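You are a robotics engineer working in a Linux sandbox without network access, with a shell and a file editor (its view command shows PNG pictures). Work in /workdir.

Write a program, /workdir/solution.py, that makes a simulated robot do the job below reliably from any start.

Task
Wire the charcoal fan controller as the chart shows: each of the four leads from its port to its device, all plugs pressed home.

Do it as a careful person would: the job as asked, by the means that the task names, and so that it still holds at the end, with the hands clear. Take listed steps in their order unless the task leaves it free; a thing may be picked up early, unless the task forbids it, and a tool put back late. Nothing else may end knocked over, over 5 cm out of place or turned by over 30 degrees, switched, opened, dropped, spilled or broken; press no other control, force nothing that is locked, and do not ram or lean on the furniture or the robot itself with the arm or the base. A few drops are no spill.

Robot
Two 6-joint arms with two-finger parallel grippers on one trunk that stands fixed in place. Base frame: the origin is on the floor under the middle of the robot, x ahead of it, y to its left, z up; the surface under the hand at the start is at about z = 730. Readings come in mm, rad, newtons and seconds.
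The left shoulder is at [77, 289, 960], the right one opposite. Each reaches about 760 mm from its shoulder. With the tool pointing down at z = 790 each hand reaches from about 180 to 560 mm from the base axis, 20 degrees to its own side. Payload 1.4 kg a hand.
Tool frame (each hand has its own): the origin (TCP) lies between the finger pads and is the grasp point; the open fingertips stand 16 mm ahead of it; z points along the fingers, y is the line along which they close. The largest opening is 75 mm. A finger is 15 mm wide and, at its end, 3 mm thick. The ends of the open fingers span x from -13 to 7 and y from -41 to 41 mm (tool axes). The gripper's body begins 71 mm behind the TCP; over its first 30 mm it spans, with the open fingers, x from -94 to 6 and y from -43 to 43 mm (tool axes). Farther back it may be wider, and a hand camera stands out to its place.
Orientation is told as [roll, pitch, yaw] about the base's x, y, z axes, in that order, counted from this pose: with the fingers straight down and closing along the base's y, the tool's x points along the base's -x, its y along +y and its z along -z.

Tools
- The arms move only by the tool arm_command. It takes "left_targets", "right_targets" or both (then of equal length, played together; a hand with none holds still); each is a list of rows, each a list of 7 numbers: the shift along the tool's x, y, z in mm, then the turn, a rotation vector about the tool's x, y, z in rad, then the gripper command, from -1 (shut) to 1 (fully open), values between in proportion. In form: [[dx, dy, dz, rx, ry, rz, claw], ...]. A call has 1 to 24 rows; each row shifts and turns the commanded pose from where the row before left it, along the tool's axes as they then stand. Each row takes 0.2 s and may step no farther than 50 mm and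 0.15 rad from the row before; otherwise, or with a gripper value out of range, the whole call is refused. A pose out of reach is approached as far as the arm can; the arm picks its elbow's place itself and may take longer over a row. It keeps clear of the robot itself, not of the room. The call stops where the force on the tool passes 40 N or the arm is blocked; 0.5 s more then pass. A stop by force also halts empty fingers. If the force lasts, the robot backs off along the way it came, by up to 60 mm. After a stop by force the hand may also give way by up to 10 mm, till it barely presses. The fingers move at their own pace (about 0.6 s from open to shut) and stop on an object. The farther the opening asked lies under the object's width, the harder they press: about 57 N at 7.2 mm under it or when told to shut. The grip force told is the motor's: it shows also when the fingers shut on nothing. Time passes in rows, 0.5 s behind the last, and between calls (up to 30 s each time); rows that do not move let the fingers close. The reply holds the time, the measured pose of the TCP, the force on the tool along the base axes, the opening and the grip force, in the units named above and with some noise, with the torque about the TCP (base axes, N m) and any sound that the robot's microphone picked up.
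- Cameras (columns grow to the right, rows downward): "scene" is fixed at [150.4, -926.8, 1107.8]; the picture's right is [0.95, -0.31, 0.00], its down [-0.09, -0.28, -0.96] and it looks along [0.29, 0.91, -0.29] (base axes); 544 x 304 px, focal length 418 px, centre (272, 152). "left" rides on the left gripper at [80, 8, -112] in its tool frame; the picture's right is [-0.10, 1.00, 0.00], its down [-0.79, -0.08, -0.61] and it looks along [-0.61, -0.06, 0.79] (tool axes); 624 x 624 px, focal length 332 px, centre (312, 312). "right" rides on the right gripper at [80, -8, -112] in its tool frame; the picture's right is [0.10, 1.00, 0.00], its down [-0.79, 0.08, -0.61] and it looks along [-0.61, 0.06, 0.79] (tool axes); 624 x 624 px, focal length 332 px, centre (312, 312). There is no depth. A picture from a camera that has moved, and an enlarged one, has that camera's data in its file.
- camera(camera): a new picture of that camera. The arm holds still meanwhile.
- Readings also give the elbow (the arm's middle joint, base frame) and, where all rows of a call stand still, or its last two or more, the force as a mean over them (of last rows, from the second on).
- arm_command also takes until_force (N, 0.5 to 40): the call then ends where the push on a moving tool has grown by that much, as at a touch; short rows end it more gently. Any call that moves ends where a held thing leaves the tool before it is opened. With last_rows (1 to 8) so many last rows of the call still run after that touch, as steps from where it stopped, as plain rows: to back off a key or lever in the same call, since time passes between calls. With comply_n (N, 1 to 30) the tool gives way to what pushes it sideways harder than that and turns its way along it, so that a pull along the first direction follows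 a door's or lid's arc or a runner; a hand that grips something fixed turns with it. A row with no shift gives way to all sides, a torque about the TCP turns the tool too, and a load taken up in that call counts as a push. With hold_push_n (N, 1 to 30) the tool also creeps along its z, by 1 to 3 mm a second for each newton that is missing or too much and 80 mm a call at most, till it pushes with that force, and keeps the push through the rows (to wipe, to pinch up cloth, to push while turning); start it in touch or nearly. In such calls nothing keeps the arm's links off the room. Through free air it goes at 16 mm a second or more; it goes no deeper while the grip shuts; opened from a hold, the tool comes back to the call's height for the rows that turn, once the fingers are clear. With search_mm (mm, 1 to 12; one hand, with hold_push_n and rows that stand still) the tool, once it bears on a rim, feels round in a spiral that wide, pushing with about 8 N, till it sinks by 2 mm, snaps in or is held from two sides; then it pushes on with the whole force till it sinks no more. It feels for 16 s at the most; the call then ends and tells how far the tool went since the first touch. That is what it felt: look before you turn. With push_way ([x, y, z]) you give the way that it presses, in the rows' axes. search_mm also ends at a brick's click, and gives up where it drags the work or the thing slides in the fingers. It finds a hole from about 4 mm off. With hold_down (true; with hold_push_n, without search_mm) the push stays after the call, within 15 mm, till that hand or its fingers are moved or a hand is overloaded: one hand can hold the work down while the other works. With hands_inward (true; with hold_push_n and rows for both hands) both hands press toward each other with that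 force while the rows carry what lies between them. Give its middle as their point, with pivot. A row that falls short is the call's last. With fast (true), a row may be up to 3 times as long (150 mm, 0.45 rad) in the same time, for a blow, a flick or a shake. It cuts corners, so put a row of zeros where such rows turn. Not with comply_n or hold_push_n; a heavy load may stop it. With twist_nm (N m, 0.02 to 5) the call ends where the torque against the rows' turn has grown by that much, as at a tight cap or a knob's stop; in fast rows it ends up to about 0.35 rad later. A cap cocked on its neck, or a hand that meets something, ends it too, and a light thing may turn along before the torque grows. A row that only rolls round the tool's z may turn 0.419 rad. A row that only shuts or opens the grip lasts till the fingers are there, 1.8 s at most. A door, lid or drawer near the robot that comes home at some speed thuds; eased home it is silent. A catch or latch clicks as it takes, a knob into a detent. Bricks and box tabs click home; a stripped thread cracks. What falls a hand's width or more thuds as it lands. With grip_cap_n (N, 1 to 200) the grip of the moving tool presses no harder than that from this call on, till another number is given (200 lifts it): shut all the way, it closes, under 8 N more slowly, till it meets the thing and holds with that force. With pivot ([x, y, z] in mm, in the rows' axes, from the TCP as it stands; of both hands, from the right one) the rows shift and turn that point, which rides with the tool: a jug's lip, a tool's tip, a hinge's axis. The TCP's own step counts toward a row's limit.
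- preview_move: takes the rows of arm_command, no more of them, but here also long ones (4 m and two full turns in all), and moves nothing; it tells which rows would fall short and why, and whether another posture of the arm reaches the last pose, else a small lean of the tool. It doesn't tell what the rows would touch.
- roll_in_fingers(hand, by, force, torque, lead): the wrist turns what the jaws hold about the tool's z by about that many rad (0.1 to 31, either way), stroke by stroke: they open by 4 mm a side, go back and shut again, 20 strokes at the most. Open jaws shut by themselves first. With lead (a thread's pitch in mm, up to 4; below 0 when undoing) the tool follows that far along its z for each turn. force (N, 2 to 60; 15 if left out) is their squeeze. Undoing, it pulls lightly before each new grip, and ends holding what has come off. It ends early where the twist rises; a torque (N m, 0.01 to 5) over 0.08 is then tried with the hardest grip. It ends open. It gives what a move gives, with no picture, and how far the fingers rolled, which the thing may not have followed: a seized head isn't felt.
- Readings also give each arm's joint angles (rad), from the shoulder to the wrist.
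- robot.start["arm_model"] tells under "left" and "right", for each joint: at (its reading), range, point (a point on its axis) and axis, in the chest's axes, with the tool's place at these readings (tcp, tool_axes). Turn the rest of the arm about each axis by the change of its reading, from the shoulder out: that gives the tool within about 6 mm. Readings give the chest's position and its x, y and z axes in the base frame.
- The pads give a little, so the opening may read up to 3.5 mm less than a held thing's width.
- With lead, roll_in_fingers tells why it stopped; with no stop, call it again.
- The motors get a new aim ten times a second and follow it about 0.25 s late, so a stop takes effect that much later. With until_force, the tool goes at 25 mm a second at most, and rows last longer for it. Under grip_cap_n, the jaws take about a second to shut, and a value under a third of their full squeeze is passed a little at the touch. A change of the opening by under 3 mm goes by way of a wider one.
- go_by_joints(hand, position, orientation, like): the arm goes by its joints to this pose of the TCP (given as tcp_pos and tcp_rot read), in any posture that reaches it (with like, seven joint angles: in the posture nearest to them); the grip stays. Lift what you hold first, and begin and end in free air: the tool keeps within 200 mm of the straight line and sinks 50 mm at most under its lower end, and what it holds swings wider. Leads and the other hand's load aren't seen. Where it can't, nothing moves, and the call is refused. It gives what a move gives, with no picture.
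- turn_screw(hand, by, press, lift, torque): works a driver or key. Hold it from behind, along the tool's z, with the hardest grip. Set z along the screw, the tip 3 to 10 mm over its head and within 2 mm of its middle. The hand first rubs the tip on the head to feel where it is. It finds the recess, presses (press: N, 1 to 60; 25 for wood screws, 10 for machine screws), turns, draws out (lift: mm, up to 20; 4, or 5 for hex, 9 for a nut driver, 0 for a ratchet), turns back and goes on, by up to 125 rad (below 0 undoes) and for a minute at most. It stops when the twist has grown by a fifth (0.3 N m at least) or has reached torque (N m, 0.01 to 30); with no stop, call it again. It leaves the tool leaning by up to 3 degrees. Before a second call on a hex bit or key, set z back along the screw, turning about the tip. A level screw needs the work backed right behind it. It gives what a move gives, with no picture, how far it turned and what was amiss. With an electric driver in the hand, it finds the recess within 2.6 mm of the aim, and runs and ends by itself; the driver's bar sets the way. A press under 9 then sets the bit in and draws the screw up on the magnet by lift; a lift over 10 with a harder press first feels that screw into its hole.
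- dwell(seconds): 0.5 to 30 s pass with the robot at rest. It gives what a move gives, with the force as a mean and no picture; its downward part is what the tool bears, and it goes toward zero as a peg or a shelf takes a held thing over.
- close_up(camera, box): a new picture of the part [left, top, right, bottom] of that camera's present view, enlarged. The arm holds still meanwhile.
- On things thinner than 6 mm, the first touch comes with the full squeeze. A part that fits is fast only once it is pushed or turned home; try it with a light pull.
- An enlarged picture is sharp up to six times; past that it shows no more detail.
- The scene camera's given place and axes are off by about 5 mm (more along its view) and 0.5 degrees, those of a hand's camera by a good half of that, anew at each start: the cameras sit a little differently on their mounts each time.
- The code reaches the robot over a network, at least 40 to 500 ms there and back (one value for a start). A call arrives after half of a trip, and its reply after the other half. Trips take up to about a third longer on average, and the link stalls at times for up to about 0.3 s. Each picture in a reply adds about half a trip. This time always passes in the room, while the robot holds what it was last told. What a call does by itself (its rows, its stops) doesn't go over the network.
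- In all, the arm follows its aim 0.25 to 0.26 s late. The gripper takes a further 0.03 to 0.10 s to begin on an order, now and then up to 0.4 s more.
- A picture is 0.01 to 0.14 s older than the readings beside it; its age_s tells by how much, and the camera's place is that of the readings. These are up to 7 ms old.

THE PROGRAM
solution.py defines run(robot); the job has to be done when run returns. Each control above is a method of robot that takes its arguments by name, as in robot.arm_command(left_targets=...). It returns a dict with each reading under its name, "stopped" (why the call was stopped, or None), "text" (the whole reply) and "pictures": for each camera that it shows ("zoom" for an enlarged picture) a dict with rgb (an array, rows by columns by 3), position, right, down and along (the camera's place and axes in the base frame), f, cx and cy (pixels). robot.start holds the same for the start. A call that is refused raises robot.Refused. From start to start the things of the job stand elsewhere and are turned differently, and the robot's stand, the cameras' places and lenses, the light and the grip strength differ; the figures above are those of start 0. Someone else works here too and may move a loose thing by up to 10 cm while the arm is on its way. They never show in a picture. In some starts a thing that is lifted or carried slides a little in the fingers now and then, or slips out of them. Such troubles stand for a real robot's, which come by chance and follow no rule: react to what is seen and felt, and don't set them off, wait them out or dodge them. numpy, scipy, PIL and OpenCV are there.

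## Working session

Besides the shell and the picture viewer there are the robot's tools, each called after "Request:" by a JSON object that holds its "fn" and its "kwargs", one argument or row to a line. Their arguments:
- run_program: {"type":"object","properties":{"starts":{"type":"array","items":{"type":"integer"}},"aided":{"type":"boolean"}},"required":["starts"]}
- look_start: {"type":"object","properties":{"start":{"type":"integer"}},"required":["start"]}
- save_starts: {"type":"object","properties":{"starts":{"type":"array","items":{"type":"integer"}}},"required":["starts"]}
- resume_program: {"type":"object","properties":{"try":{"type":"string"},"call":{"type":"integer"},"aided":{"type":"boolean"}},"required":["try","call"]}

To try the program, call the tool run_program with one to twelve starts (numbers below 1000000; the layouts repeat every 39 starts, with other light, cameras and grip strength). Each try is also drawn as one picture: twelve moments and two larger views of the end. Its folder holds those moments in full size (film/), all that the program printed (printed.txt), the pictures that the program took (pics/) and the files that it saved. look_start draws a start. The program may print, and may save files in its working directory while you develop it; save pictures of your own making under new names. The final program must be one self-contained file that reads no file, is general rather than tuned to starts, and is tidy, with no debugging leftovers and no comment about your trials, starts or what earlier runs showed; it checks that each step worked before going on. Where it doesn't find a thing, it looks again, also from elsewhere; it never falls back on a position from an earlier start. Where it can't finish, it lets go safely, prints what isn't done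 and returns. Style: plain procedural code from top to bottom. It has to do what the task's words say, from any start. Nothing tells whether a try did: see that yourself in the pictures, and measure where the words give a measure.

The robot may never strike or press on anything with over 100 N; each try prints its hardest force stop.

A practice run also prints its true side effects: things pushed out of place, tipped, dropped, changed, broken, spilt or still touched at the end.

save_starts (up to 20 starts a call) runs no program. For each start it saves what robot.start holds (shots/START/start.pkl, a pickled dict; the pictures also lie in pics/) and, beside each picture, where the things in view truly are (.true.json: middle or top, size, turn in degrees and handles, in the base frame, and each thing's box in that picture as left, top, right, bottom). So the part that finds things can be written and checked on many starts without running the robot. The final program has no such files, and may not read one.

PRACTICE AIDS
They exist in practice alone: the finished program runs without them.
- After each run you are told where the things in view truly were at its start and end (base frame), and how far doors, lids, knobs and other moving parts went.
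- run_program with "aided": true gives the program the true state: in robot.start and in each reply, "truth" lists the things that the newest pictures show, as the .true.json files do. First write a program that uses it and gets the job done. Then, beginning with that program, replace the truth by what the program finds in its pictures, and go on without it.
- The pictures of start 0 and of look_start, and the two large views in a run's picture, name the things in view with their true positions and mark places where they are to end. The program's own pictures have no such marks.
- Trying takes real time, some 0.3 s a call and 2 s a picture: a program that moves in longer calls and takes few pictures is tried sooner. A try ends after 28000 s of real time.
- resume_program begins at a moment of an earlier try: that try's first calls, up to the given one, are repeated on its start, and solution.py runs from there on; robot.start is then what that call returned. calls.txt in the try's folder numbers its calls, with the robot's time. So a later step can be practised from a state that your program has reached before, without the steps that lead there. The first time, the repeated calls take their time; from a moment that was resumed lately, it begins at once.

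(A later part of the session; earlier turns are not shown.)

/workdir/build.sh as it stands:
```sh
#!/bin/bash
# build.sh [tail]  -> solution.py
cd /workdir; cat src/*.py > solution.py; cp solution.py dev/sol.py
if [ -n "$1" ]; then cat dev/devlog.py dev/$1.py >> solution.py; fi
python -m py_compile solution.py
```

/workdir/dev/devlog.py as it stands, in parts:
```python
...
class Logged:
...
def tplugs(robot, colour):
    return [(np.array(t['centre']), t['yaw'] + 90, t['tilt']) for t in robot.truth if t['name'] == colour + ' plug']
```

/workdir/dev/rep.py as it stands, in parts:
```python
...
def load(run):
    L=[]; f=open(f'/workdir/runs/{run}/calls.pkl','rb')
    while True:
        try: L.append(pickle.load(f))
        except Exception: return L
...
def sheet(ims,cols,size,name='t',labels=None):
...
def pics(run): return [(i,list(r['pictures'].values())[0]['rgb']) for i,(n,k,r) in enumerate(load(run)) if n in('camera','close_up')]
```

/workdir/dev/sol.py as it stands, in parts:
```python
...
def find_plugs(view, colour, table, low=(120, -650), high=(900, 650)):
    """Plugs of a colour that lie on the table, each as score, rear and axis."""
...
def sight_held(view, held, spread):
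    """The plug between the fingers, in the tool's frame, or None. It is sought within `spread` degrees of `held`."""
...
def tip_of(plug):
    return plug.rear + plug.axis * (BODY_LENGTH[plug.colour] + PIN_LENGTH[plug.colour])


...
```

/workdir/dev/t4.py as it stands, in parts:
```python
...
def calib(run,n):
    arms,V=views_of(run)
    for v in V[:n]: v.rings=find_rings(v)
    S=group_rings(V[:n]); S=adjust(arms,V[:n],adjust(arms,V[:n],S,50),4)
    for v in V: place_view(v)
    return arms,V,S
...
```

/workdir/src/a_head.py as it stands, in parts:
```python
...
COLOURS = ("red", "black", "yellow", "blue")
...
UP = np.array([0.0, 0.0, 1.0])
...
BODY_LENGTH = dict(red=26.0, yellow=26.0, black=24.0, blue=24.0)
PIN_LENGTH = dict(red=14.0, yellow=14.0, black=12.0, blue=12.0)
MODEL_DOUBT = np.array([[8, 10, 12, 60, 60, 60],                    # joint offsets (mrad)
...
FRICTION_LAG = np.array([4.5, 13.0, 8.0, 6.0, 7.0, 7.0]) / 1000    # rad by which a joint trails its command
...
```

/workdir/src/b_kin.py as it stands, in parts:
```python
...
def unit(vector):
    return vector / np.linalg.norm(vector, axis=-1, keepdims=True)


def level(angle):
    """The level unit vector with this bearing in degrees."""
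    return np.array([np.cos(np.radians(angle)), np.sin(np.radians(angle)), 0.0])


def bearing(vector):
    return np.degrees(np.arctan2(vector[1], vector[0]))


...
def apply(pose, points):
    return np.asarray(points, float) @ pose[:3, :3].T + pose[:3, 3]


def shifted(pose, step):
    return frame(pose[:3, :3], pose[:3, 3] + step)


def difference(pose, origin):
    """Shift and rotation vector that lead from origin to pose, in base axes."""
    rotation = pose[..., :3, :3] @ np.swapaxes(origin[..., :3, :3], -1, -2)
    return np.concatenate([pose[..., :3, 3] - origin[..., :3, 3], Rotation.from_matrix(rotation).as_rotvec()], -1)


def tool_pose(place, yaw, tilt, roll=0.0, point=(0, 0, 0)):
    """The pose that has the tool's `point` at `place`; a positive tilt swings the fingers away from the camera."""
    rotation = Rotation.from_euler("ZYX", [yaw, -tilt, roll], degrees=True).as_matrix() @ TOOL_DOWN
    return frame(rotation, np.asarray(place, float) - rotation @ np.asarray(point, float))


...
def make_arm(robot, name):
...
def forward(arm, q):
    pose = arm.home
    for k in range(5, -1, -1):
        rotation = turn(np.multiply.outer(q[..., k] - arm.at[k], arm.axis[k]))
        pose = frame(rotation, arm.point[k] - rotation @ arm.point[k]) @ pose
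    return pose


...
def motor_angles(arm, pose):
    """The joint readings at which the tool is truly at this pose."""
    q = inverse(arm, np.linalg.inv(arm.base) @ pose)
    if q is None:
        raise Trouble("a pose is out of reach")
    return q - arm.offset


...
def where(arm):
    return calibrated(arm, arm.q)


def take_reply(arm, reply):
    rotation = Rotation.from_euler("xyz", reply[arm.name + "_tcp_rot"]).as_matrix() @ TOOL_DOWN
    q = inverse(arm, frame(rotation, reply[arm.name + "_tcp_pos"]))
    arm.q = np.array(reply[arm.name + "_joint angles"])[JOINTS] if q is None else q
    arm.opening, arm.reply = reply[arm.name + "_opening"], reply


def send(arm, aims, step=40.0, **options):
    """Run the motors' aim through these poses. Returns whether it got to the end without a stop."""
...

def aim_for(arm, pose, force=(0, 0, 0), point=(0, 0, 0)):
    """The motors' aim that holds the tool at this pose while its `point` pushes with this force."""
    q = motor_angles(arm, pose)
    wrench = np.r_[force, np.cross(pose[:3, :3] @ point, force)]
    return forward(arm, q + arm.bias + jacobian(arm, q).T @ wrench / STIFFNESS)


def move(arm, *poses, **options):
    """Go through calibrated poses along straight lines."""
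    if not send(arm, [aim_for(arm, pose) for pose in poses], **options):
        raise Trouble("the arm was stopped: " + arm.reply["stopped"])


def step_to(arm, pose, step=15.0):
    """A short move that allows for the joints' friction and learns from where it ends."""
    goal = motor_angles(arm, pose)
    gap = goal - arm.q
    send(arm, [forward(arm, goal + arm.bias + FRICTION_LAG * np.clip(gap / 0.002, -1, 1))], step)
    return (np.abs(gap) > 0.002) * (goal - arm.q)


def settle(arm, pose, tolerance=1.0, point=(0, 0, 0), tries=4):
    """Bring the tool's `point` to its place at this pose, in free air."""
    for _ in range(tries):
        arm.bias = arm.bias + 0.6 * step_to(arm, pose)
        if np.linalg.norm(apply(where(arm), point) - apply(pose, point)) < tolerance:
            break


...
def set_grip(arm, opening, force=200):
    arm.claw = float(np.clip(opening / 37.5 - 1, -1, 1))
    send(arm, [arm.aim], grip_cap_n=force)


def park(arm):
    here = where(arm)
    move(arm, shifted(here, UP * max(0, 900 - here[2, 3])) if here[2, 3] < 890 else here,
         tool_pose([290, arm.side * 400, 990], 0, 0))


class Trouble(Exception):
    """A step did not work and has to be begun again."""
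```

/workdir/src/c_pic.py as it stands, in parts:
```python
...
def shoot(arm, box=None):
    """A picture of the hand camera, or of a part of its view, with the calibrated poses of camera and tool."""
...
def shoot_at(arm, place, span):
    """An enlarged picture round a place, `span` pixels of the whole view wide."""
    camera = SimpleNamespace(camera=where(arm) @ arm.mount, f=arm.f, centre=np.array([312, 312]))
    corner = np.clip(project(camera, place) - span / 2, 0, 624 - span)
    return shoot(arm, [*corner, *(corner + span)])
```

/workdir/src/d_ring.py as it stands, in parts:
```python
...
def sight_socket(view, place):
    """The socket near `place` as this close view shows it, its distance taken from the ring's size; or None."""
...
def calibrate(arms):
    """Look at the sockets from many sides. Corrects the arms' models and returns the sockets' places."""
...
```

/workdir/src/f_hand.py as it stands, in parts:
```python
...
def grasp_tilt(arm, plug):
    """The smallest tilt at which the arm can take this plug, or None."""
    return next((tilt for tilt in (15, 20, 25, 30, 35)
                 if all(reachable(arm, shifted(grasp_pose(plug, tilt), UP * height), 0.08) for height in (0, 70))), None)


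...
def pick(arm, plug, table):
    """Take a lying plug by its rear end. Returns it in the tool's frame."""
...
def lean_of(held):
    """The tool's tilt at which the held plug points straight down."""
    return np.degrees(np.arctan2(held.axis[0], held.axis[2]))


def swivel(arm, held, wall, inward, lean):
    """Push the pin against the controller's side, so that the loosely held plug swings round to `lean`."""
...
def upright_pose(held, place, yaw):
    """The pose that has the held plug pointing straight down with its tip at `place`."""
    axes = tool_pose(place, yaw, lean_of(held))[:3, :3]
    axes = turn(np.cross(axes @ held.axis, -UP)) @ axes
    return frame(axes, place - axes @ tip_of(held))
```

```bash
cd /workdir; cat src/f_hand.py dev/x2.py dev/devlog.py dev/rep.py dev/t4.py
```

```text
# ---------------------------------------------------------------- handling a plug

def grip_point(tilt):
    """Where in the tool the rear of a lying plug belongs when the fingertips touch the table."""
    sin, cos = np.sin(np.radians(tilt)), np.cos(np.radians(tilt))
    return np.array([1.5, 0, 16 - (PLUG_RADIUS - 5 * sin) / cos])


def grasp_pose(plug, tilt):
    return tool_pose(plug.rear, bearing(plug.axis), tilt, point=grip_point(tilt))


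def grasp_tilt(arm, plug):
    """The smallest tilt at which the arm can take this plug, or None."""
    return next((tilt for tilt in (15, 20, 25, 30, 35)
                 if all(reachable(arm, shifted(grasp_pose(plug, tilt), UP * height), 0.08) for height in (0, 70))), None)


def touch_down(arm, pose):
    """Lower the fingertips on to the table from just above this pose and leave them resting there."""
    settle(arm, shifted(pose, UP * 5), 1.5, tries=3)
    for depth in (5, 10, 15):
        step_to(arm, shifted(pose, -UP * depth), 6)
        if where(arm)[2, 3] > pose[2, 3] - depth + 3:
            break
    send(arm, [aim_for(arm, where(arm), -UP * 0.5, FINGERTIP)])


def pick(arm, plug, table):
    """Take a lying plug by its rear end. Returns it in the tool's frame."""
    tilt = grasp_tilt(arm, plug)
    arm.claw = 30 / 37.5 - 1
    move(arm, shifted(grasp_pose(plug, tilt), UP * 70))
    plug = sight_lying(shoot_at(arm, plug.rear, 170), plug, table)
    if plug is None:
        raise Trouble("the plug is no longer where it was")
    for _ in range(3):
        move(arm, shifted(grasp_pose(plug, tilt), UP * 15), step=20)
        touch_down(arm, grasp_pose(plug, tilt))
        table = apply(where(arm), FINGERTIP)[2]
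        view = shoot_at(arm, plug.rear, 130)
        plug = sight_lying(view, plug, table) or plug
        miss = (plug.rear - apply(view.tool, grip_point(tilt))) @ view.tool[:3, :3]
        print("   table", round(table, 1), "miss", miss, "score", round(plug.score, 2))
        if abs(miss[0]) < 1.8 and abs(miss[1]) < 3.5:
            break
    set_grip(arm, 0, 10)
    if not 9.5 < arm.opening < 13:
        raise Trouble("the fingers did not close on the plug")
    to_tool = np.linalg.inv(view.tool)
    held = SimpleNamespace(colour=plug.colour, rear=apply(to_tool, plug.rear) * [1, 0, 1],
                           axis=unit(plug.axis @ view.tool[:3, :3] * [1, 0, 1]))
    move(arm, shifted(where(arm), UP * 70), step=20)
    return held


def lean_of(held):
    """The tool's tilt at which the held plug points straight down."""
    return np.degrees(np.arctan2(held.axis[0], held.axis[2]))


def swivel(arm, held, wall, inward, lean):
    """Push the pin against the controller's side, so that the loosely held plug swings round to `lean`."""
    length, yaw = BODY_LENGTH[held.colour] + PIN_LENGTH[held.colour], bearing(inward)
    first_tilt = lean_of(held) + 60

    def stage(swing, tilt, back=0.0):
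        rear = wall - inward * (1.8 + back + length * np.sin(np.radians(swing)))
        return tool_pose(rear + UP * (length * np.cos(np.radians(swing)) - 10), yaw, tilt, point=held.rear)

    start = stage(60, first_tilt, 8)
    move(arm, shifted(start, UP * 70), step=30)
    move(arm, shifted(start, UP * 8), step=20)
    settle(arm, start, 1.5, tries=2)
    set_grip(arm, 0, 5)
    swings = np.linspace(60, 0, 9)
    tilts = np.linspace(first_tilt, lean, 9)
    push = 1.5
    send(arm, [aim_for(arm, stage(swing, tilt), inward * push, held.rear) for swing, tilt in zip(swings, tilts)], 6)
    for _ in range(8):
        tool = where(arm)
        swing = np.degrees(np.arcsin(np.clip(((wall - apply(tool, held.rear)) @ inward - 1.8) / (length - 8), -1, 1)))
        reached = np.degrees(np.arctan2(tool[:3, 2] @ inward, -tool[2, 2])) - swing
        print("   push", push, "swing", round(swing, 1), "lean", round(reached, 1), "dz", round((apply(tool, held.rear) - wall)[2] - length + 10, 1))
        if reached > lean - 4:
            break
        push += 0.5
        send(arm, [aim_for(arm, stage(0, lean), inward * push, held.rear)], 6)
    send(arm, [aim_for(arm, shifted(where(arm), -inward * 5))], 10)
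    set_grip(arm, 0)
    move(arm, stage(0, lean, 40), step=15)
    return SimpleNamespace(colour=held.colour, rear=held.rear,
                           axis=np.array([np.sin(np.radians(reached)), 0, np.cos(np.radians(reached))]))


def upright_pose(held, place, yaw):
    """The pose that has the held plug pointing straight down with its tip at `place`."""
    axes = tool_pose(place, yaw, lean_of(held))[:3, :3]
    axes = turn(np.cross(axes @ held.axis, -UP)) @ axes
    return frame(axes, place - axes @ tip_of(held))
def inhand(robot, arm, held):
    T = where(arm); P = tplugs(robot, held.colour)
    if not P: return
    c, yaw, tilt = min(P, key=lambda t: np.linalg.norm(t[0] - T[:3, 3])); ax = T[:3, :3] @ held.axis
    print('   held', held.rear, round(lean_of(held), 1), round(np.degrees(held.axis[1]), 1), 'score', round(getattr(held, 'score', 0), 2), 'world tilt', round(np.degrees(np.arccos(-ax[2])), 1), round(bearing(ax)), 'truth', tilt, yaw, 'centre err', apply(T, held.rear + 13 * held.axis) - c)
def survey(a, table):
    found = []
    for x, z, t in ((430, 1000, 5), (540, 980, 20)):
        move(a, tool_pose([x, a.side * 320, z], 0, t)); v = shoot(a)
        found += [p for c in COLOURS for p in find_plugs(v, c, table) if p.score > .66]
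    return found
def run(robot):
    robot = Logged(robot); t0 = time.time()
    arms = [make_arm(robot, n) for n in ('left', 'right')]
    for a in arms: park(a)
    S = calibrate(arms); P = np.array([S[c, 'port'] for c in COLOURS]); table = P[0, 2] - 36; ey = unit(P[0] - P[3]); ex = np.cross(ey, UP)
    for a in arms:
        found = survey(a, table)
        for c in (('black', 'blue') if a.side > 0 else ('yellow', 'red')):
            L = [p for p in found if p.colour == c and grasp_tilt(a, p)]
            if not L: continue
            p = max(L, key=lambda p: p.score); print(c, p.rear, round(bearing(p.axis)), grasp_tilt(a, p), 'call', robot.n)
            try:
                held = pick(a, p, table); inhand(robot, a, held)
                shoot_at(a, apply(where(a), held.rear), 130)
                held = swivel(a, held, P.mean(0) + ex * 58 + ey * a.side * 83, -ey * a.side, 28)
                v = shoot_at(a, apply(where(a), held.rear + held.axis * 12), 130); inhand(robot, a, held)
                held = sight_held(v, held, 24) or held; inhand(robot, a, held)
                move(a, shifted(where(a), UP * 70), tool_pose(p.rear + UP * 60 - p.axis * 30, 0, 28), step=30)
                v = shoot_at(a, apply(where(a), held.rear + held.axis * 12), 130)
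                held = sight_held(v, held, 12) or held; inhand(robot, a, held)
                set_grip(a, 75)
            except Trouble as e:
                print('  trouble', e); set_grip(a, 75)
            move(a, shifted(where(a), UP * 80))
        park(a)


# ======== dev
import pickle, time, os, sys
np.set_printoptions(precision=1, suppress=True, linewidth=200)
class Logged:
    def __init__(s, r):
        s.r = r; s.start = r.start; s.Refused = r.Refused; s.log = [('start', {}, r.start)]; s.truth = r.start.get('truth', []); s.f = open('calls.pkl', 'wb'); pickle.dump(s.log[0], s.f); s.n = 0
    def __getattr__(s, name):
        def f(**kw):
            r = getattr(s.r, name)(**kw); s.n += 1
            if r.get('truth'): s.truth = r['truth']
            keep = r if name in ('camera', 'close_up') else {k: v for k, v in r.items() if k != 'pictures'}
            pickle.dump((name, kw, keep), s.f); s.f.flush()
            return r
        return f
def tplugs(robot, colour):
    return [(np.array(t['centre']), t['yaw'] + 90, t['tilt']) for t in robot.truth if t['name'] == colour + ' plug']
import pickle,numpy as np,cv2,sys,os
from sol import *
np.set_printoptions(precision=1,suppress=True,linewidth=200)
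def load(run):
    L=[]; f=open(f'/workdir/runs/{run}/calls.pkl','rb')
    while True:
        try: L.append(pickle.load(f))
        except Exception: return L
class Replay:
    def __init__(s,run): s.L=load(run); s.start=s.L[0][2]; s.i=0; s.Refused=RuntimeError; s.truth=s.start.get('truth',[])
    def __getattr__(s,name):
        def f(**kw):
            s.i+=1; n,k,r=s.L[s.i]; assert n==name,(n,name,s.i)
            if r.get('truth'): s.truth=r['truth']
            return r
        return f
def sheet(ims,cols,size,name='t',labels=None):
    out=[]
    for k,im in enumerate(ims):
        im=np.clip(im,0,255).astype(np.uint8)
        if im.ndim==2: im=np.dstack([im]*3)
        s=size/max(im.shape[:2]); im=cv2.resize(im[:,:,::-1],None,fx=s,fy=s,interpolation=cv2.INTER_AREA if s<1 else cv2.INTER_CUBIC)
        cv2.putText(im,str(labels[k] if labels else k),(4,16),0,.55,(255,0,255),1); out.append(im)
    H=max(i.shape[0] for i in out);W=max(i.shape[1] for i in out)
    out=[cv2.copyMakeBorder(i,0,H-i.shape[0],0,W-i.shape[1],0) for i in out]
    while len(out)%cols: out.append(out[0]*0)
    cv2.imwrite(f'/workdir/view/{name}.png',np.vstack([np.hstack(out[i:i+cols]) for i in range(0,len(out),cols)]))
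def pics(run): return [(i,list(r['pictures'].values())[0]['rgb']) for i,(n,k,r) in enumerate(load(run)) if n in('camera','close_up')]
from rep import *
import sol,time
def views_of(run):
    L=load(run); r=SimpleNamespace(start=L[0][2]); arms={n:make_arm(r,n) for n in('left','right')}; V=[]
    for i,(n,k,rr) in enumerate(L[1:],1):
        if n in('camera','close_up'):
            a=arms[k['camera']]; a.robot=SimpleNamespace(camera=lambda **k:rr,close_up=lambda **k:rr)
            v=shoot(a,k.get('box')); v.call=i; v.truth=rr.get('truth',[]); v.box=k.get('box'); V.append(v)
        elif 'left_tcp_pos' in rr:
            for a in arms.values(): take_reply(a,rr)
    return list(arms.values()),V
def calib(run,n):
    arms,V=views_of(run)
    for v in V[:n]: v.rings=find_rings(v)
    S=group_rings(V[:n]); S=adjust(arms,V[:n],adjust(arms,V[:n],S,50),4)
    for v in V: place_view(v)
    return arms,V,S
def draw(v,im,p,col=(0,255,0)):
    pts,nn=outline(v.camera[:3,3],p.colour,p.rear,p.axis)
    for u in project(v,pts): cv2.circle(im,tuple(np.round(u).astype(int)),0 if v.f<600 else 1,col,-1)
if __name__=='__main__':
  ims=[]
  for run,n in (('017_start25',12),('017_start1',14),('017_start0',13)):
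    arms,V,S=calib(run,n); table=S['red','port'][2]-32
    for v in V[n:]:
        if v.box: continue
        im=v.rgb.astype(np.uint8).copy(); t=time.time(); M=[]
        for c in COLOURS:
            M.append(colour_map(v,c))
            for p in find_plugs(v,c,table):
                draw(v,im,p); print(run,v.call,c,round(float(p.score),2),p.rear,round(bearing(p.axis)))
        m=np.dstack([M[0]+M[2]+M[1],M[2]+M[1],M[3]+M[1]])*255
        ims.append(np.vstack([im[:350],m[:350]]))
    print(time.time()-t)
  sheet(ims[:12],4,520)
```

```bash
cd /workdir/dev; cat ../runs/018_start0/printed.txt; python -c "
from rep import *
P=pics('018_start0'); print([(i,p.shape[0]) for i,p in P])
Q=P[15:]
sheet([p for i,p in Q],6,300,labels=[i for i,p in Q])
"
```

```text
black [466.  373.4 737.2] -24 15 call 38
   table 728.3 miss [-1.7 -1.9  0.7] score 0.75
   held [-0.2 -0.  11.6] -74.9 -0.0 score 0 world tilt 89.5 -27 truth 89 -26.0 centre err [ 5.6  0.3 -1.9]
   push 1.5 swing -16.9 lean 45.7 dz -0.2
   held [-0.2 -0.  11.6] 45.7 0.0 score 0 world tilt 18.0 88 truth 89 -90.0 centre err [ -0.1  12.4 -12.7]
   held [-0.2 -0.  11.6] 45.7 0.0 score 0 world tilt 18.0 88 truth 89 -90.0 centre err [ -0.1  12.4 -12.7]
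   held [-0.2 -0.  11.6] 45.7 0.0 score 0 world tilt 17.7 179 truth 90 0.0 centre err [-10.3   2.5 -13.9]
blue [514.5 323.5 737.2] 0 15 call 64
   table 728.5 miss [-1.6 -0.7 -0.4] score 0.79
   held [-0.1 -0.  10.5] -77.0 -0.0 score 0 world tilt 90.5 4 truth 89 5.0 centre err [ 4.5 -1.   0.8]
   push 1.5 swing 5.2 lean 21.2 dz -2.9
   push 2.0 swing 2.0 lean 24.9 dz -2.5
   held [-0.1 -0.  10.5] 24.9 0.0 score 0 world tilt 2.7 -90 truth 3 254.0 centre err [-0.2 -0.5 -2.5]
   held [-1.8  0.1  9.4] 30.7 -0.3 score 0.96 world tilt 3.2 94 truth 3 254.0 centre err [-0.2 -0.2 -0.8]
   held [-1.9 -0.1  9.4] 31.5 0.2 score 1.0 world tilt 3.6 177 truth 2 -17.0 centre err [ 2.3  1.2 -2.8]
yellow [ 521.1 -230.3  737.2] 8 15 call 97
   table 729.8 miss [ 1.9  1.  -2.3] score 1.0
   table 731.8 miss [ 4.6  0.4 -1.7] score 1.0
   table 729.9 miss [-2.9  0.4 -1.2] score 1.0
   held [-1.4  0.   9.7] -77.2 0.0 score 0 world tilt 90.1 7 truth 88 8.0 centre err [-6.  -5.3  2.7]
   push 1.5 swing 2.2 lean 24.6 dz -1.9
   held [-1.4  0.   9.7] 24.6 0.0 score 0 world tilt 2.7 92 truth 14 77.0 centre err [-1.4 -4.8  1.3]
   held [-6.1  0.3  7. ] 39.6 0.4 score 0.67 world tilt 12.4 -93 truth 14 77.0 centre err [-1.8 -5.3  6.2]
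   held [-6.3  0.1  8.3] 37.4 1.3 score 0.89 world tilt 9.6 173 truth 13 -11.0 centre err [-3.6 -5.6  2.4]
red [ 514.  -391.4  737.2] -16 15 call 137
   table 730.2 miss [ 0.5  0.7 -1.4] score 1.0
   held [2.  0.  9.5] -77.1 -0.0 score 0 world tilt 91.0 -13 truth 89 -13.0 centre err [-6.5 -4.8  2.6]
   push 1.5 swing 6.8 lean 19.5 dz -3.0
   push 2.0 swing 4.3 lean 22.4 dz -3.0
   push 2.5 swing 1.1 lean 26.2 dz -2.7
   held [2.  0.  9.5] 26.2 0.0 score 0 world tilt 1.2 89 truth 12 105.0 centre err [-2.3 -5.4 -1.4]
   held [-3.7  0.1  6. ] 34.7 0.4 score 0.93 world tilt 7.3 -94 truth 12 105.0 centre err [-2.5 -3.9  4.5]
   held [-4.5  0.1  7.2] 36.4 0.4 score 0.96 world tilt 8.5 177 truth 11 17.0 centre err [-4.3 -6.3  3.2]
[(4, 624), (6, 624), (8, 624), (10, 624), (12, 624), (14, 624), (16, 624), (18, 624), (21, 624), (23, 624), (25, 624), (27, 624), (29, 624), (31, 624), (33, 624), (36, 624), (38, 624), (40, 624), (47, 624), (50, 624), (60, 624), (62, 624), (66, 624), (74, 624), (77, 624), (88, 624), (90, 624), (95, 624), (97, 624), (99, 624), (105, 624), (112, 624), (120, 624), (123, 624), (133, 624), (135, 624), (139, 624), (145, 624), (148, 624), (159, 624), (161, 624)]
```

View /workdir/view/t.png

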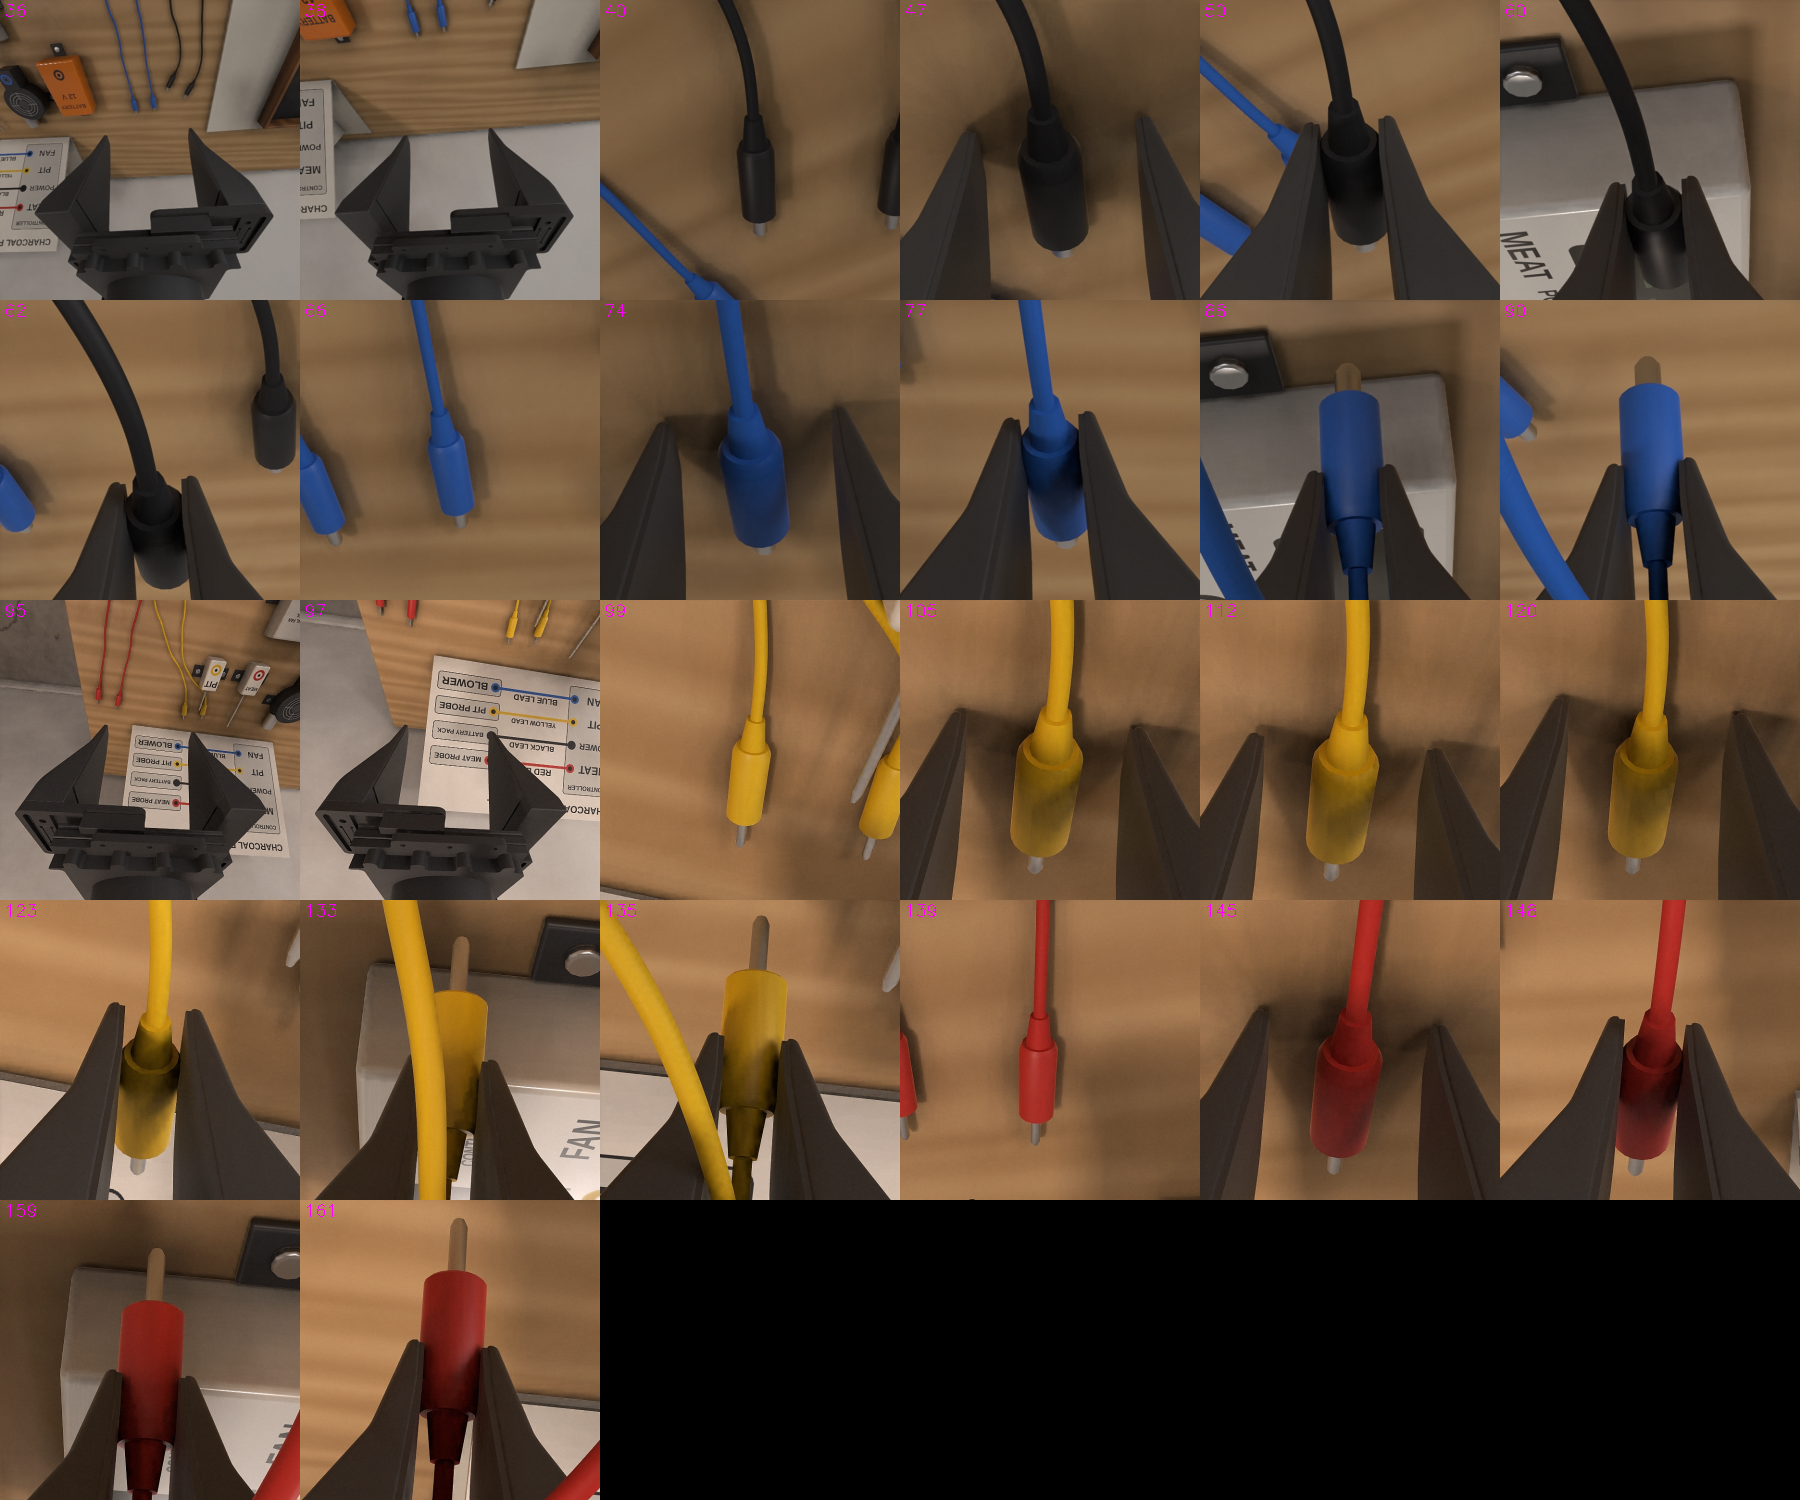

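```bash
cd /workdir/dev; cat > t7.py <<'E'
from t4 import *
import pickle
arms,V,S=calib('018_start0',15)
print({k:v for k,v in S.items()})
L=load('018_start0'); P=np.array([S[c,'port'] for c in COLOURS]); ey=unit(P[0]-P[3]); ex=np.cross(ey,UP); wall=P.mean(0)+ex*58+ey*83
a=arms[0]
for i in list(range(50,61))+list(range(77,89)):
    n,k,r=L[i]
    if 'left_tcp_pos' in r:
        take_reply(a,r); T=where(a); d=T[:3,3]-wall
        print(i,len(k.get('left_targets',[])),np.array([d@ex,d@ey,d[2]]),round(np.degrees(np.arctan2(T[:3,2]@-ey,-T[2,2])),1),r['left_opening'],r['left_finger_force'],np.array(r['left_wrist_force']),r.get('heard'))
for t in L[60][2]['truth']: print({k:v for k,v in t.items() if k!='box'})
E
OMP_NUM_THREADS=1 python t7.py
```

```text
{('red', 'port'): array([284.8,  29.8, 767. ]), ('black', 'port'): array([284.4, -10.5, 767. ]), ('yellow', 'port'): array([284.1, -50.7, 767. ]), ('blue', 'port'): array([283.8, -91. , 767.1]), ('red', 'device'): array([ 429.6, -102.3,  759.7]), ('black', 'device'): array([431.8, 139.3, 769.7]), ('yellow', 'device'): array([ 428.8, -192.9,  759.7]), ('blue', 'device'): array([430.7,  23.5, 765.8])}
51 11 [ 0.1 39.4 90.5] -13.8 11.4 14.5 [-0.3  1.3  0.4] None
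52 4 [ 1.3 37.4 32. ] -14.0 11.4 13.9 [0.2 0.3 0.3] None
53 1 [-0.7 40.3 18.4] -14.8 11.4 13.9 [-0.9  0.8  0.6] None
54 1 [-0.6 39.9 18.8] -14.9 11.4 13.6 [-1.7  2.1  0.4] None
55 1 [-0.4 39.8 18.8] -14.9 11.8 7.0 [-1.9  1.7  0.5] None
56 12 [ 1.2 -0.6 35.9] 28.7 11.4 6.6 [-0.3  0.2 -0.2] None
57 1 [-0.2  2.7 33.7] 28.4 11.4 6.6 [-1.  -0.1 -0.5] None
58 1 [ 0.1  2.8 33.8] 28.4 10.6 57.2 [-0.9 -0.2 -1.2] None
59 3 [ 3.4 45.1 33.8] 27.7 10.6 57.1 [ 2.  -1.2 -1.2] None
78 14 [-0.1 37.7 88.1] -16.4 11.4 13.3 [-2.4  2.1 -0.2] None
79 4 [ 1.2 34.9 30.1] -16.3 11.4 13.8 [-0.3  0.4  0.7] None
80 1 [-0.7 38.6 16.8] -17.3 11.4 14.2 [1.1 0.  0.3] None
81 1 [-0.2 38.8 17.2] -17.1 11.4 13.6 [ 1.  -0.9 -1.2] None
82 1 [-0.2 38.7 17.3] -17.1 11.8 6.7 [ 0.6 -0.8 -0.9] None
83 11 [-0.8  9.2 32.4] 26.5 11.8 7.7 [ 1.5 -0.3 -0.4] None
84 1 [-1.1  7.7 32.8] 26.9 11.4 6.9 [ 0.6  0.  -0.7] None
85 2 [-0.4  9.8 32. ] 26.8 11.4 7.0 [-0.4 -1.2  0. ] None
86 1 [-0.4  9.8 32.1] 26.8 10.6 56.6 [ 1.7  0.  -0.9] None
87 3 [ 1.5 45.2 32.7] 27.5 10.6 57.5 [ 1.3 -2.8 -2.1] None
{'name': 'red lead', 'centre': [381.0, -383.0, 732.0], 'corners': [[498.0, -434.0, 736.0], [508.0, -387.0, 736.0], [281.0, -340.0, 732.0], [272.0, -379.0, 732.0]], 'top_z': 736.0}
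{'name': 'red plug', 'centre': [531.0, -392.0, 736.0], 'size': [12.0, 12.0, 50.0], 'yaw': -103.0, 'tilt': 90, 'foot_top_z': [730.0, 743.0]}
{'name': 'red plug', 'centre': [520.0, -439.0, 736.0], 'size': [12.0, 12.0, 50.0], 'yaw': -103.0, 'tilt': 90, 'foot_top_z': [730.0, 743.0]}
{'name': 'black lead', 'centre': [331.0, 283.0, 744.0], 'corners': [[346.0, 104.0, 791.0], [478.0, 411.0, 736.0], [449.0, 405.0, 734.0], [244.0, 281.0, 732.0]], 'top_z': 791.0}
{'name': 'black plug', 'centre': [499.0, 411.0, 736.0], 'size': [12.0, 12.0, 46.0], 'yaw': -89.0, 'tilt': 90, 'foot_top_z': [730.0, 743.0]}
{'name': 'black plug', 'centre': [347.0, 83.0, 791.0], 'size': [12.0, 12.0, 46.0], 'yaw': -180.0, 'tilt': 89, 'foot_top_z': [783.0, 799.0]}
{'name': 'yellow lead', 'centre': [408.0, -264.0, 732.0], 'corners': [[319.0, -327.0, 732.0], [516.0, -227.0, 736.0], [509.0, -179.0, 736.0], [306.0, -298.0, 732.0]], 'top_z': 736.0}
{'name': 'yellow plug', 'centre': [532.0, -176.0, 736.0], 'size': [12.0, 12.0, 50.0], 'yaw': -82.0, 'tilt': 90, 'foot_top_z': [730.0, 743.0]}
{'name': 'yellow plug', 'centre': [538.0, -224.0, 736.0], 'size': [12.0, 12.0, 50.0], 'yaw': -82.0, 'tilt': 90, 'foot_top_z': [730.0, 743.0]}
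{'name': 'blue lead', 'centre': [380.0, 286.0, 732.0], 'corners': [[277.0, 257.0, 732.0], [507.0, 274.0, 736.0], [503.0, 322.0, 736.0], [273.0, 294.0, 732.0]], 'top_z': 736.0}
{'name': 'blue plug', 'centre': [524.0, 323.0, 736.0], 'size': [12.0, 12.0, 46.0], 'yaw': -86.0, 'tilt': 90, 'foot_top_z': [730.0, 743.0]}
{'name': 'blue plug', 'centre': [527.0, 275.0, 736.0], 'size': [12.0, 12.0, 46.0], 'yaw': -86.0, 'tilt': 90, 'foot_top_z': [730.0, 742.0]}
{'name': 'wiring chart', 'centre': [702.0, -148.0, 863.0], 'size': [420.0, 193.0, 265.0], 'yaw': -92.0, 'tilt': 0, 'foot_top_z': [730.0, 995.0]}
```

```bash
cd /workdir; python - <<'E'
import re
s=open('src/f_hand.py').read()
a=s.index('def swivel'); b=s.index('def upright_pose')
s=s[:a]+'''def swivel(arm, held, wall, inward, lean):
    """Push the pin against the controller's side, so that the loosely held plug swings round to `lean`."""
    length, yaw = BODY_LENGTH[held.colour] + PIN_LENGTH[held.colour], bearing(inward)
    first_swing = 50
    first_tilt = lean_of(held) + first_swing

    def stage(part, back=0.0):
        swing = np.radians(first_swing * (1 - part))
        rear = wall - inward * (2 + back + length * np.sin(swing)) + UP * (length * np.cos(swing) - 17 + 7 * part)
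        return tool_pose(rear, yaw, first_tilt + (lean - first_tilt) * part, point=held.rear)

    move(arm, shifted(stage(0, 10), UP * 80), step=30)
    move(arm, shifted(stage(0, 10), UP * 8), step=20)
    settle(arm, stage(0, 8), 1.5, tries=2)
    set_grip(arm, 0, 5)
    step_to(arm, stage(0, -4), 6)
    push = 1.5
    send(arm, [aim_for(arm, stage(part), inward * push, held.rear) for part in np.linspace(0, 1, 9)], 6)
    for _ in range(8):
        tool = where(arm)
        swing = np.degrees(np.arcsin(np.clip(((wall - apply(tool, held.rear)) @ inward - 2) / (length - 8), -1, 1)))
        reached = np.degrees(np.arctan2(tool[:3, 2] @ inward, -tool[2, 2])) - swing
        if reached > lean - 8:
            break
        push += 0.5
        send(arm, [aim_for(arm, stage(1), inward * push, held.rear)], 6)
    send(arm, [aim_for(arm, shifted(where(arm), -inward * 5))], 10)
    set_grip(arm, 0)
    move(arm, stage(1, 40), shifted(stage(1, 40), UP * 60), step=25)
    return SimpleNamespace(colour=held.colour, rear=held.rear + [-3, 0, -2],
                           axis=np.array([np.sin(np.radians(reached + 6)), 0, np.cos(np.radians(reached + 6))]))


'''+s[b:]
s=s.replace('''        print("   table", round(table, 1), "miss", miss, "score", round(plug.score, 2))\n''','')
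open('src/f_hand.py','w').write(s)
s=open('src/b_kin.py').read()
s=s.replace('''def step_to(arm, pose, step=15.0):
    """A short move that allows for the joints' friction and learns from where it ends."""
    goal = motor_angles(arm, pose)
    gap = goal - arm.q
    send(arm, [forward(arm, goal + arm.bias + FRICTION_LAG * np.clip(gap / 0.002, -1, 1))], step)
''','''def step_to(arm, pose, step=15.0, force=(0, 0, 0), point=(0, 0, 0)):
    """A short move that allows for the joints' friction. Returns what the moved joints still lack."""
    goal = motor_angles(arm, pose)
    gap = goal - arm.q
    send(arm, [aim_for(arm, pose, force, point, FRICTION_LAG * np.clip(gap / 0.002, -1, 1))], step)
''')
s=s.replace('''def aim_for(arm, pose, force=(0, 0, 0), point=(0, 0, 0)):''','''def aim_for(arm, pose, force=(0, 0, 0), point=(0, 0, 0), lead=0.0):''')
s=s.replace('''forward(arm, q + arm.bias + jacobian''','''forward(arm, q + arm.bias + lead + jacobian''')
open('src/b_kin.py','w').write(s)
s=open('src/a_head.py').read()
s=s.replace('black=12.0, blue=12.0','black=10.0, blue=10.0')
open('src/a_head.py','w').write(s)
E
cat > dev/x3.py <<'E'
def survey(a, table):
    found = []
    for x, z, t in ((430, 1000, 5), (540, 980, 20)):
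        move(a, tool_pose([x, a.side * 320, z], 0, t)); v = shoot(a)
        found += [p for c in COLOURS for p in find_plugs(v, c, table) if p.score > .66]
    return found
def look(arm, held, socket, spread=9):
    view = shoot_at(arm, (socket + apply(where(arm), held.rear)) / 2, 170)
    h, s = sight_held(view, held, spread), sight_socket(view, socket)
    if h is None or s is None: print('    unseen', h is None, s is None, arm.robot.n)
    held = h or held; socket = socket if s is None else s
    tip = apply(view.tool, tip_of(held)); eye = view.camera[:3, 3]
    flat = eye + (tip - eye) * (socket[2] - eye[2]) / (tip[2] - eye[2])
    R = np.array([level(bearing(socket - eye)), level(bearing(socket - eye) + 90), UP])
    print('    look', arm.robot.n, 'held', held.rear, round(lean_of(held), 1), round(getattr(held, 'score', 0), 2), 'sock', socket, '3d', R @ (tip - socket), 'flat', (R @ (flat - socket))[:2])
    return held, socket, flat - socket
def insert(arm, held, socket, yaw):
    move(arm, upright_pose(held, socket + UP * 80, yaw), upright_pose(held, socket + UP * 20, yaw), step=30)
    held, socket, _ = look(arm, held, socket, 12)
    settle(arm, upright_pose(held, socket + UP * 5, yaw), 1, tip_of(held), 2)
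    held, socket, _ = look(arm, held, socket)
    goal = socket.copy()
    for attempt in range(6):
        tip = tip_of(held)
        settle(arm, upright_pose(held, goal + UP * 3, yaw), 0.6, tip)
        t0 = apply(where(arm), tip)
        step_to(arm, upright_pose(held, goal - UP * 2, yaw), 4)
        t1 = apply(where(arm), tip)
        send(arm, [aim_for(arm, where(arm), -UP * 4, tip)], 6)
        t2 = apply(where(arm), tip)
        print('   peck', t0 - goal, t1 - goal, t2 - goal)
        held, socket, miss = look(arm, held, socket)
        pose = where(arm); top = apply(pose, tip)
        if np.linalg.norm(miss) < 2.2:
            for f in (9, 14, 19, 24, 29):
                sunk = top[2] - apply(where(arm), tip)[2]
                ok = send(arm, [aim_for(arm, shifted(pose, -UP * sunk), -UP * f, tip)], 6)
                d = difference(where(arm), pose)
                print('     press', f, apply(where(arm), tip) - top, np.degrees(d[3:]), np.array(arm.reply[arm.name + '_wrist_force']), arm.reply.get('heard'), arm.reply['stopped'])
                if arm.reply.get('heard') or not ok: break
            snap = arm.reply.get('heard')
            sunk = top[2] - apply(where(arm), tip)[2]
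            send(arm, [aim_for(arm, shifted(pose, -UP * sunk), -UP * 2, tip)], 12)
            print('     relax', apply(where(arm), tip) - top)
            held, socket, _ = look(arm, held, socket)
            if snap:
                send(arm, [aim_for(arm, where(arm), UP * 5, tip)], 6)
                print('     pull', apply(where(arm), tip) - top, arm.reply.get('heard'))
                send(arm, [aim_for(arm, where(arm))], 6)
                set_grip(arm, 24); here = where(arm)
                move(arm, shifted(here, -here[:3, 2] * 35), step=12)
                shoot_at(arm, socket + UP * 15, 170)
                move(arm, shifted(here, -here[:3, 2] * 70 + UP * 90), step=30)
                print('     left', arm.reply.get('heard'), [(c, t) for c, y, t in tplugs(arm.robot, held.colour)])
                return True
        goal = top - miss; goal[2] = socket[2]
    move(arm, shifted(where(arm), UP * 80)); raise Trouble('not in')
def run(robot):
    robot = Logged(robot); t0 = time.time()
    arms = [make_arm(robot, n) for n in ('left', 'right')]
    for a in arms: park(a)
    S = calibrate(arms); P = np.array([S[c, 'port'] for c in COLOURS]); table = P[0, 2] - 36; ey = unit(P[0] - P[3]); ex = np.cross(ey, UP)
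    for a in arms:
        found = survey(a, table)
        for c in (('black', 'blue') if a.side > 0 else ('yellow', 'red')):
            L = [p for p in found if p.colour == c and grasp_tilt(a, p)]
            if not L: continue
            p = max(L, key=lambda p: p.score); print(c, p.rear, round(bearing(p.axis)), grasp_tilt(a, p), 'call', robot.n)
            try:
                held = pick(a, p, table)
                held = swivel(a, held, P.mean(0) + ex * 58 + ey * a.side * 83, -ey * a.side, 26)
                v = shoot_at(a, apply(where(a), held.rear + held.axis * 12), 130)
                held = sight_held(v, held, 24)
                if held is None: raise Trouble('not seen in hand')
                s = S[c, 'device']
                insert(a, held, s, bearing(s - a.point[0]))
            except Trouble as e:
                print('  trouble', e); move(a, tool_pose(p.rear + UP * 60 - p.axis * 30, 0, 28), step=30); set_grip(a, 75)
            move(a, shifted(where(a), UP * 40))
        park(a)
    print(time.time() - t0)
E
./build.sh x3
```

```text
(no output)
```

Request:
{"fn": "run_program", "kwargs": {
  "starts": [0],
  "aided": true
}}

```text
start 0: the program ran to its end; ended at 287 s after 237 calls; force stops 0; side effects: none; picture: runs/019_start0/film.png
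truly, at the start (base frame, mm): red lead middle [381.0, -383.0, 732.0]; red plug middle [531.0, -392.0, 736.0], turned -103.0 degrees; red plug middle [520.0, -439.0, 736.0], turned -103.0 degrees; black lead middle [347.0, 397.0, 732.0]; black plug middle [498.0, 410.0, 736.0], turned -117.0 degrees; black plug middle [476.0, 367.0, 736.0], turned -117.0 degrees; yellow lead middle [408.0, -264.0, 732.0]; yellow plug middle [532.0, -176.0, 736.0], turned -82.0 degrees; yellow plug middle [538.0, -224.0, 736.0], turned -82.0 degrees; blue lead middle [380.0, 288.0, 732.0]; blue plug middle [524.0, 323.0, 736.0], turned -86.0 degrees; blue plug middle [527.0, 275.0, 736.0], turned -86.0 degrees; wiring chart middle [702.0, -148.0, 863.0], turned -92.0 degrees
truly, at the end (base frame, mm): red lead middle [400.0, -329.0, 737.0]; red plug middle [503.0, -389.0, 736.0], turned -99.0 degrees; red plug middle [515.0, -437.0, 736.0], turned -136.0 degrees; black lead middle [342.0, 362.0, 732.0]; black plug middle [498.0, 410.0, 736.0], turned -87.0 degrees; black plug middle [465.0, 373.0, 736.0], turned -92.0 degrees; yellow lead middle [405.0, -268.0, 732.0]; yellow plug middle [528.0, -185.0, 736.0], turned -81.0 degrees; yellow plug middle [538.0, -224.0, 736.0], turned -82.0 degrees; blue lead middle [366.0, 274.0, 733.0]; blue plug middle [478.0, 326.0, 736.0], turned -135.0 degrees; blue plug middle [523.0, 269.0, 736.0], turned -75.0 degrees; table caddy middle [392.0, 705.0, 761.0], turned -90.0 degrees
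 flat [0.7 0.2]
   peck [ 0.3 -0.3  3. ] [-1.2  2.5 -1. ] [-1.8  3.2 -1.8]
    look 105 held [2.  0.3 8.8] 34.5 0.57 sock [431.6  23.2 765.5] 3d [-1.4 -0.1 -4.3] flat [-8.9 -0.1]
   peck [1.  1.3 2.7] [ 1.9 -0.6  0.6] [-0.5  2.4 -2.4]
    look 112 held [-1.5  0.2  6.2] 39.2 1.04 sock [431.3  23.2 765.8] 3d [3.  2.2 1.4] flat [5.2 2.2]
   peck [0.8 0.4 3.2] [ 1.7 -2.   1.5] [ 1.7 -1.2  0.9]
    look 119 held [-1.2  0.2  6. ] 38.4 0.92 sock [431.3  22.4 765.5] 3d [0.7 0.4 1.2] flat [3.2 0.4]
   peck [-0.2 -0.1  2.8] [0.7 0.3 1.1] [0.2 0.7 0.7]
    look 126 held [-1.8  0.1  6.7] 40.9 0.92 sock [431.7  23.2 765.6] 3d [-3.1 -0.   0.3] flat [-2.6 -0. ]
   peck [-1.7  1.2  2. ] [-1.9  1.3  0.3] [-2.4  1.7 -0.2]
    look 133 held [-1.7  0.1  6.6] 40.5 0.92 sock [431.5  23.  765.8] 3d [-2.8 -0.  -0.4] flat [-3.6 -0. ]
   peck [1.3 0.2 4.2] [ 0.9 -1.5  1.6] [ 0.8 -0.9  0.8]
    look 140 held [-1.4  0.1  6.3] 39.0 1.0 sock [431.1  22.2 765.8] 3d [2.1 0.8 1. ] flat [4.1 0.8]
  trouble not in
yellow [ 515.1 -182.3  737.6] 8 15 call 149
  trouble the arm was stopped: stopped in row 4 (right hand): the held thing left the tool; the commanded pose is now the measured one
red [ 514.  -391.4  737.6] -16 15 call 162
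    look 188 held [-4.9  0.5  6.6] 34.4 0.83 sock [ 429.9 -101.3  759.7] 3d [ 2.2 -3.2 27.6] flat [42.9 -4.2]
    look 191 held [-4.7  0.1  6.2] 34.4 0.65 sock [ 430.4 -101.5  759.9] 3d [-2.1 -1.   4.4] flat [ 4.2 -1.1]
   peck [0.2 1.2 3.5] [1.5 0.3 1.7] [0.9 0.7 1.8]
    unseen True False 198
    look 198 held [-4.7  0.1  6.2] 34.4 0.65 sock [ 430.  -101.9  759.6] 3d [ 2.  -0.2  1.8] flat [ 4.6 -0.2]
   peck [0.2 0.  3.1] [ 1.  -0.1 -0.4] [ 0.5 -0.4 -0.7]
    look 204 held [-4.8  0.   6. ] 35.5 0.67 sock [ 428.7 -103.4  760.5] 3d [-1.6  0.5 -1.7] flat [-4.1  0.5]
   peck [1.2 1.  4.1] [1.6 2.  1.2] [1.2 1.4 1. ]
    unseen True False 211
    look 211 held [-4.8  0.   6. ] 35.5 0.67 sock [ 430.  -101.7  759.3] 3d [ 3.2 -0.3  2.1] flat [ 6.4 -0.3]
   peck [0.4 0.1 3. ] [ 0.1  0.6 -0.4] [-0.1 -0.5 -0.6]
    look 218 held [-4.5  0.2  6.1] 33.8 0.74 sock [ 430.1 -102.2  759.4] 3d [-2.5  0.2 -1.2] flat [-4.3  0.2]
   peck [0.  1.9 2.9] [1.9 0.5 2.3] [1.4 0.  2. ]
    look 225 held [-4.4  0.3  5.7] 34.1 0.63 sock [ 430.2 -102.7  759.5] 3d [1.6 0.1 2. ] flat [4.6 0.1]
   peck [-0.2 -0.1  2.7] [-0.1  0.4  0.2] [-0.9  0.6 -0.3]
    look 232 held [-4.6  0.3  6.1] 34.4 0.59 sock [ 428.5 -103.6  761. ] 3d [-0.4  0.3 -2.3] flat [-3.8  0.3]
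  trouble not in
543.0861303806305
```

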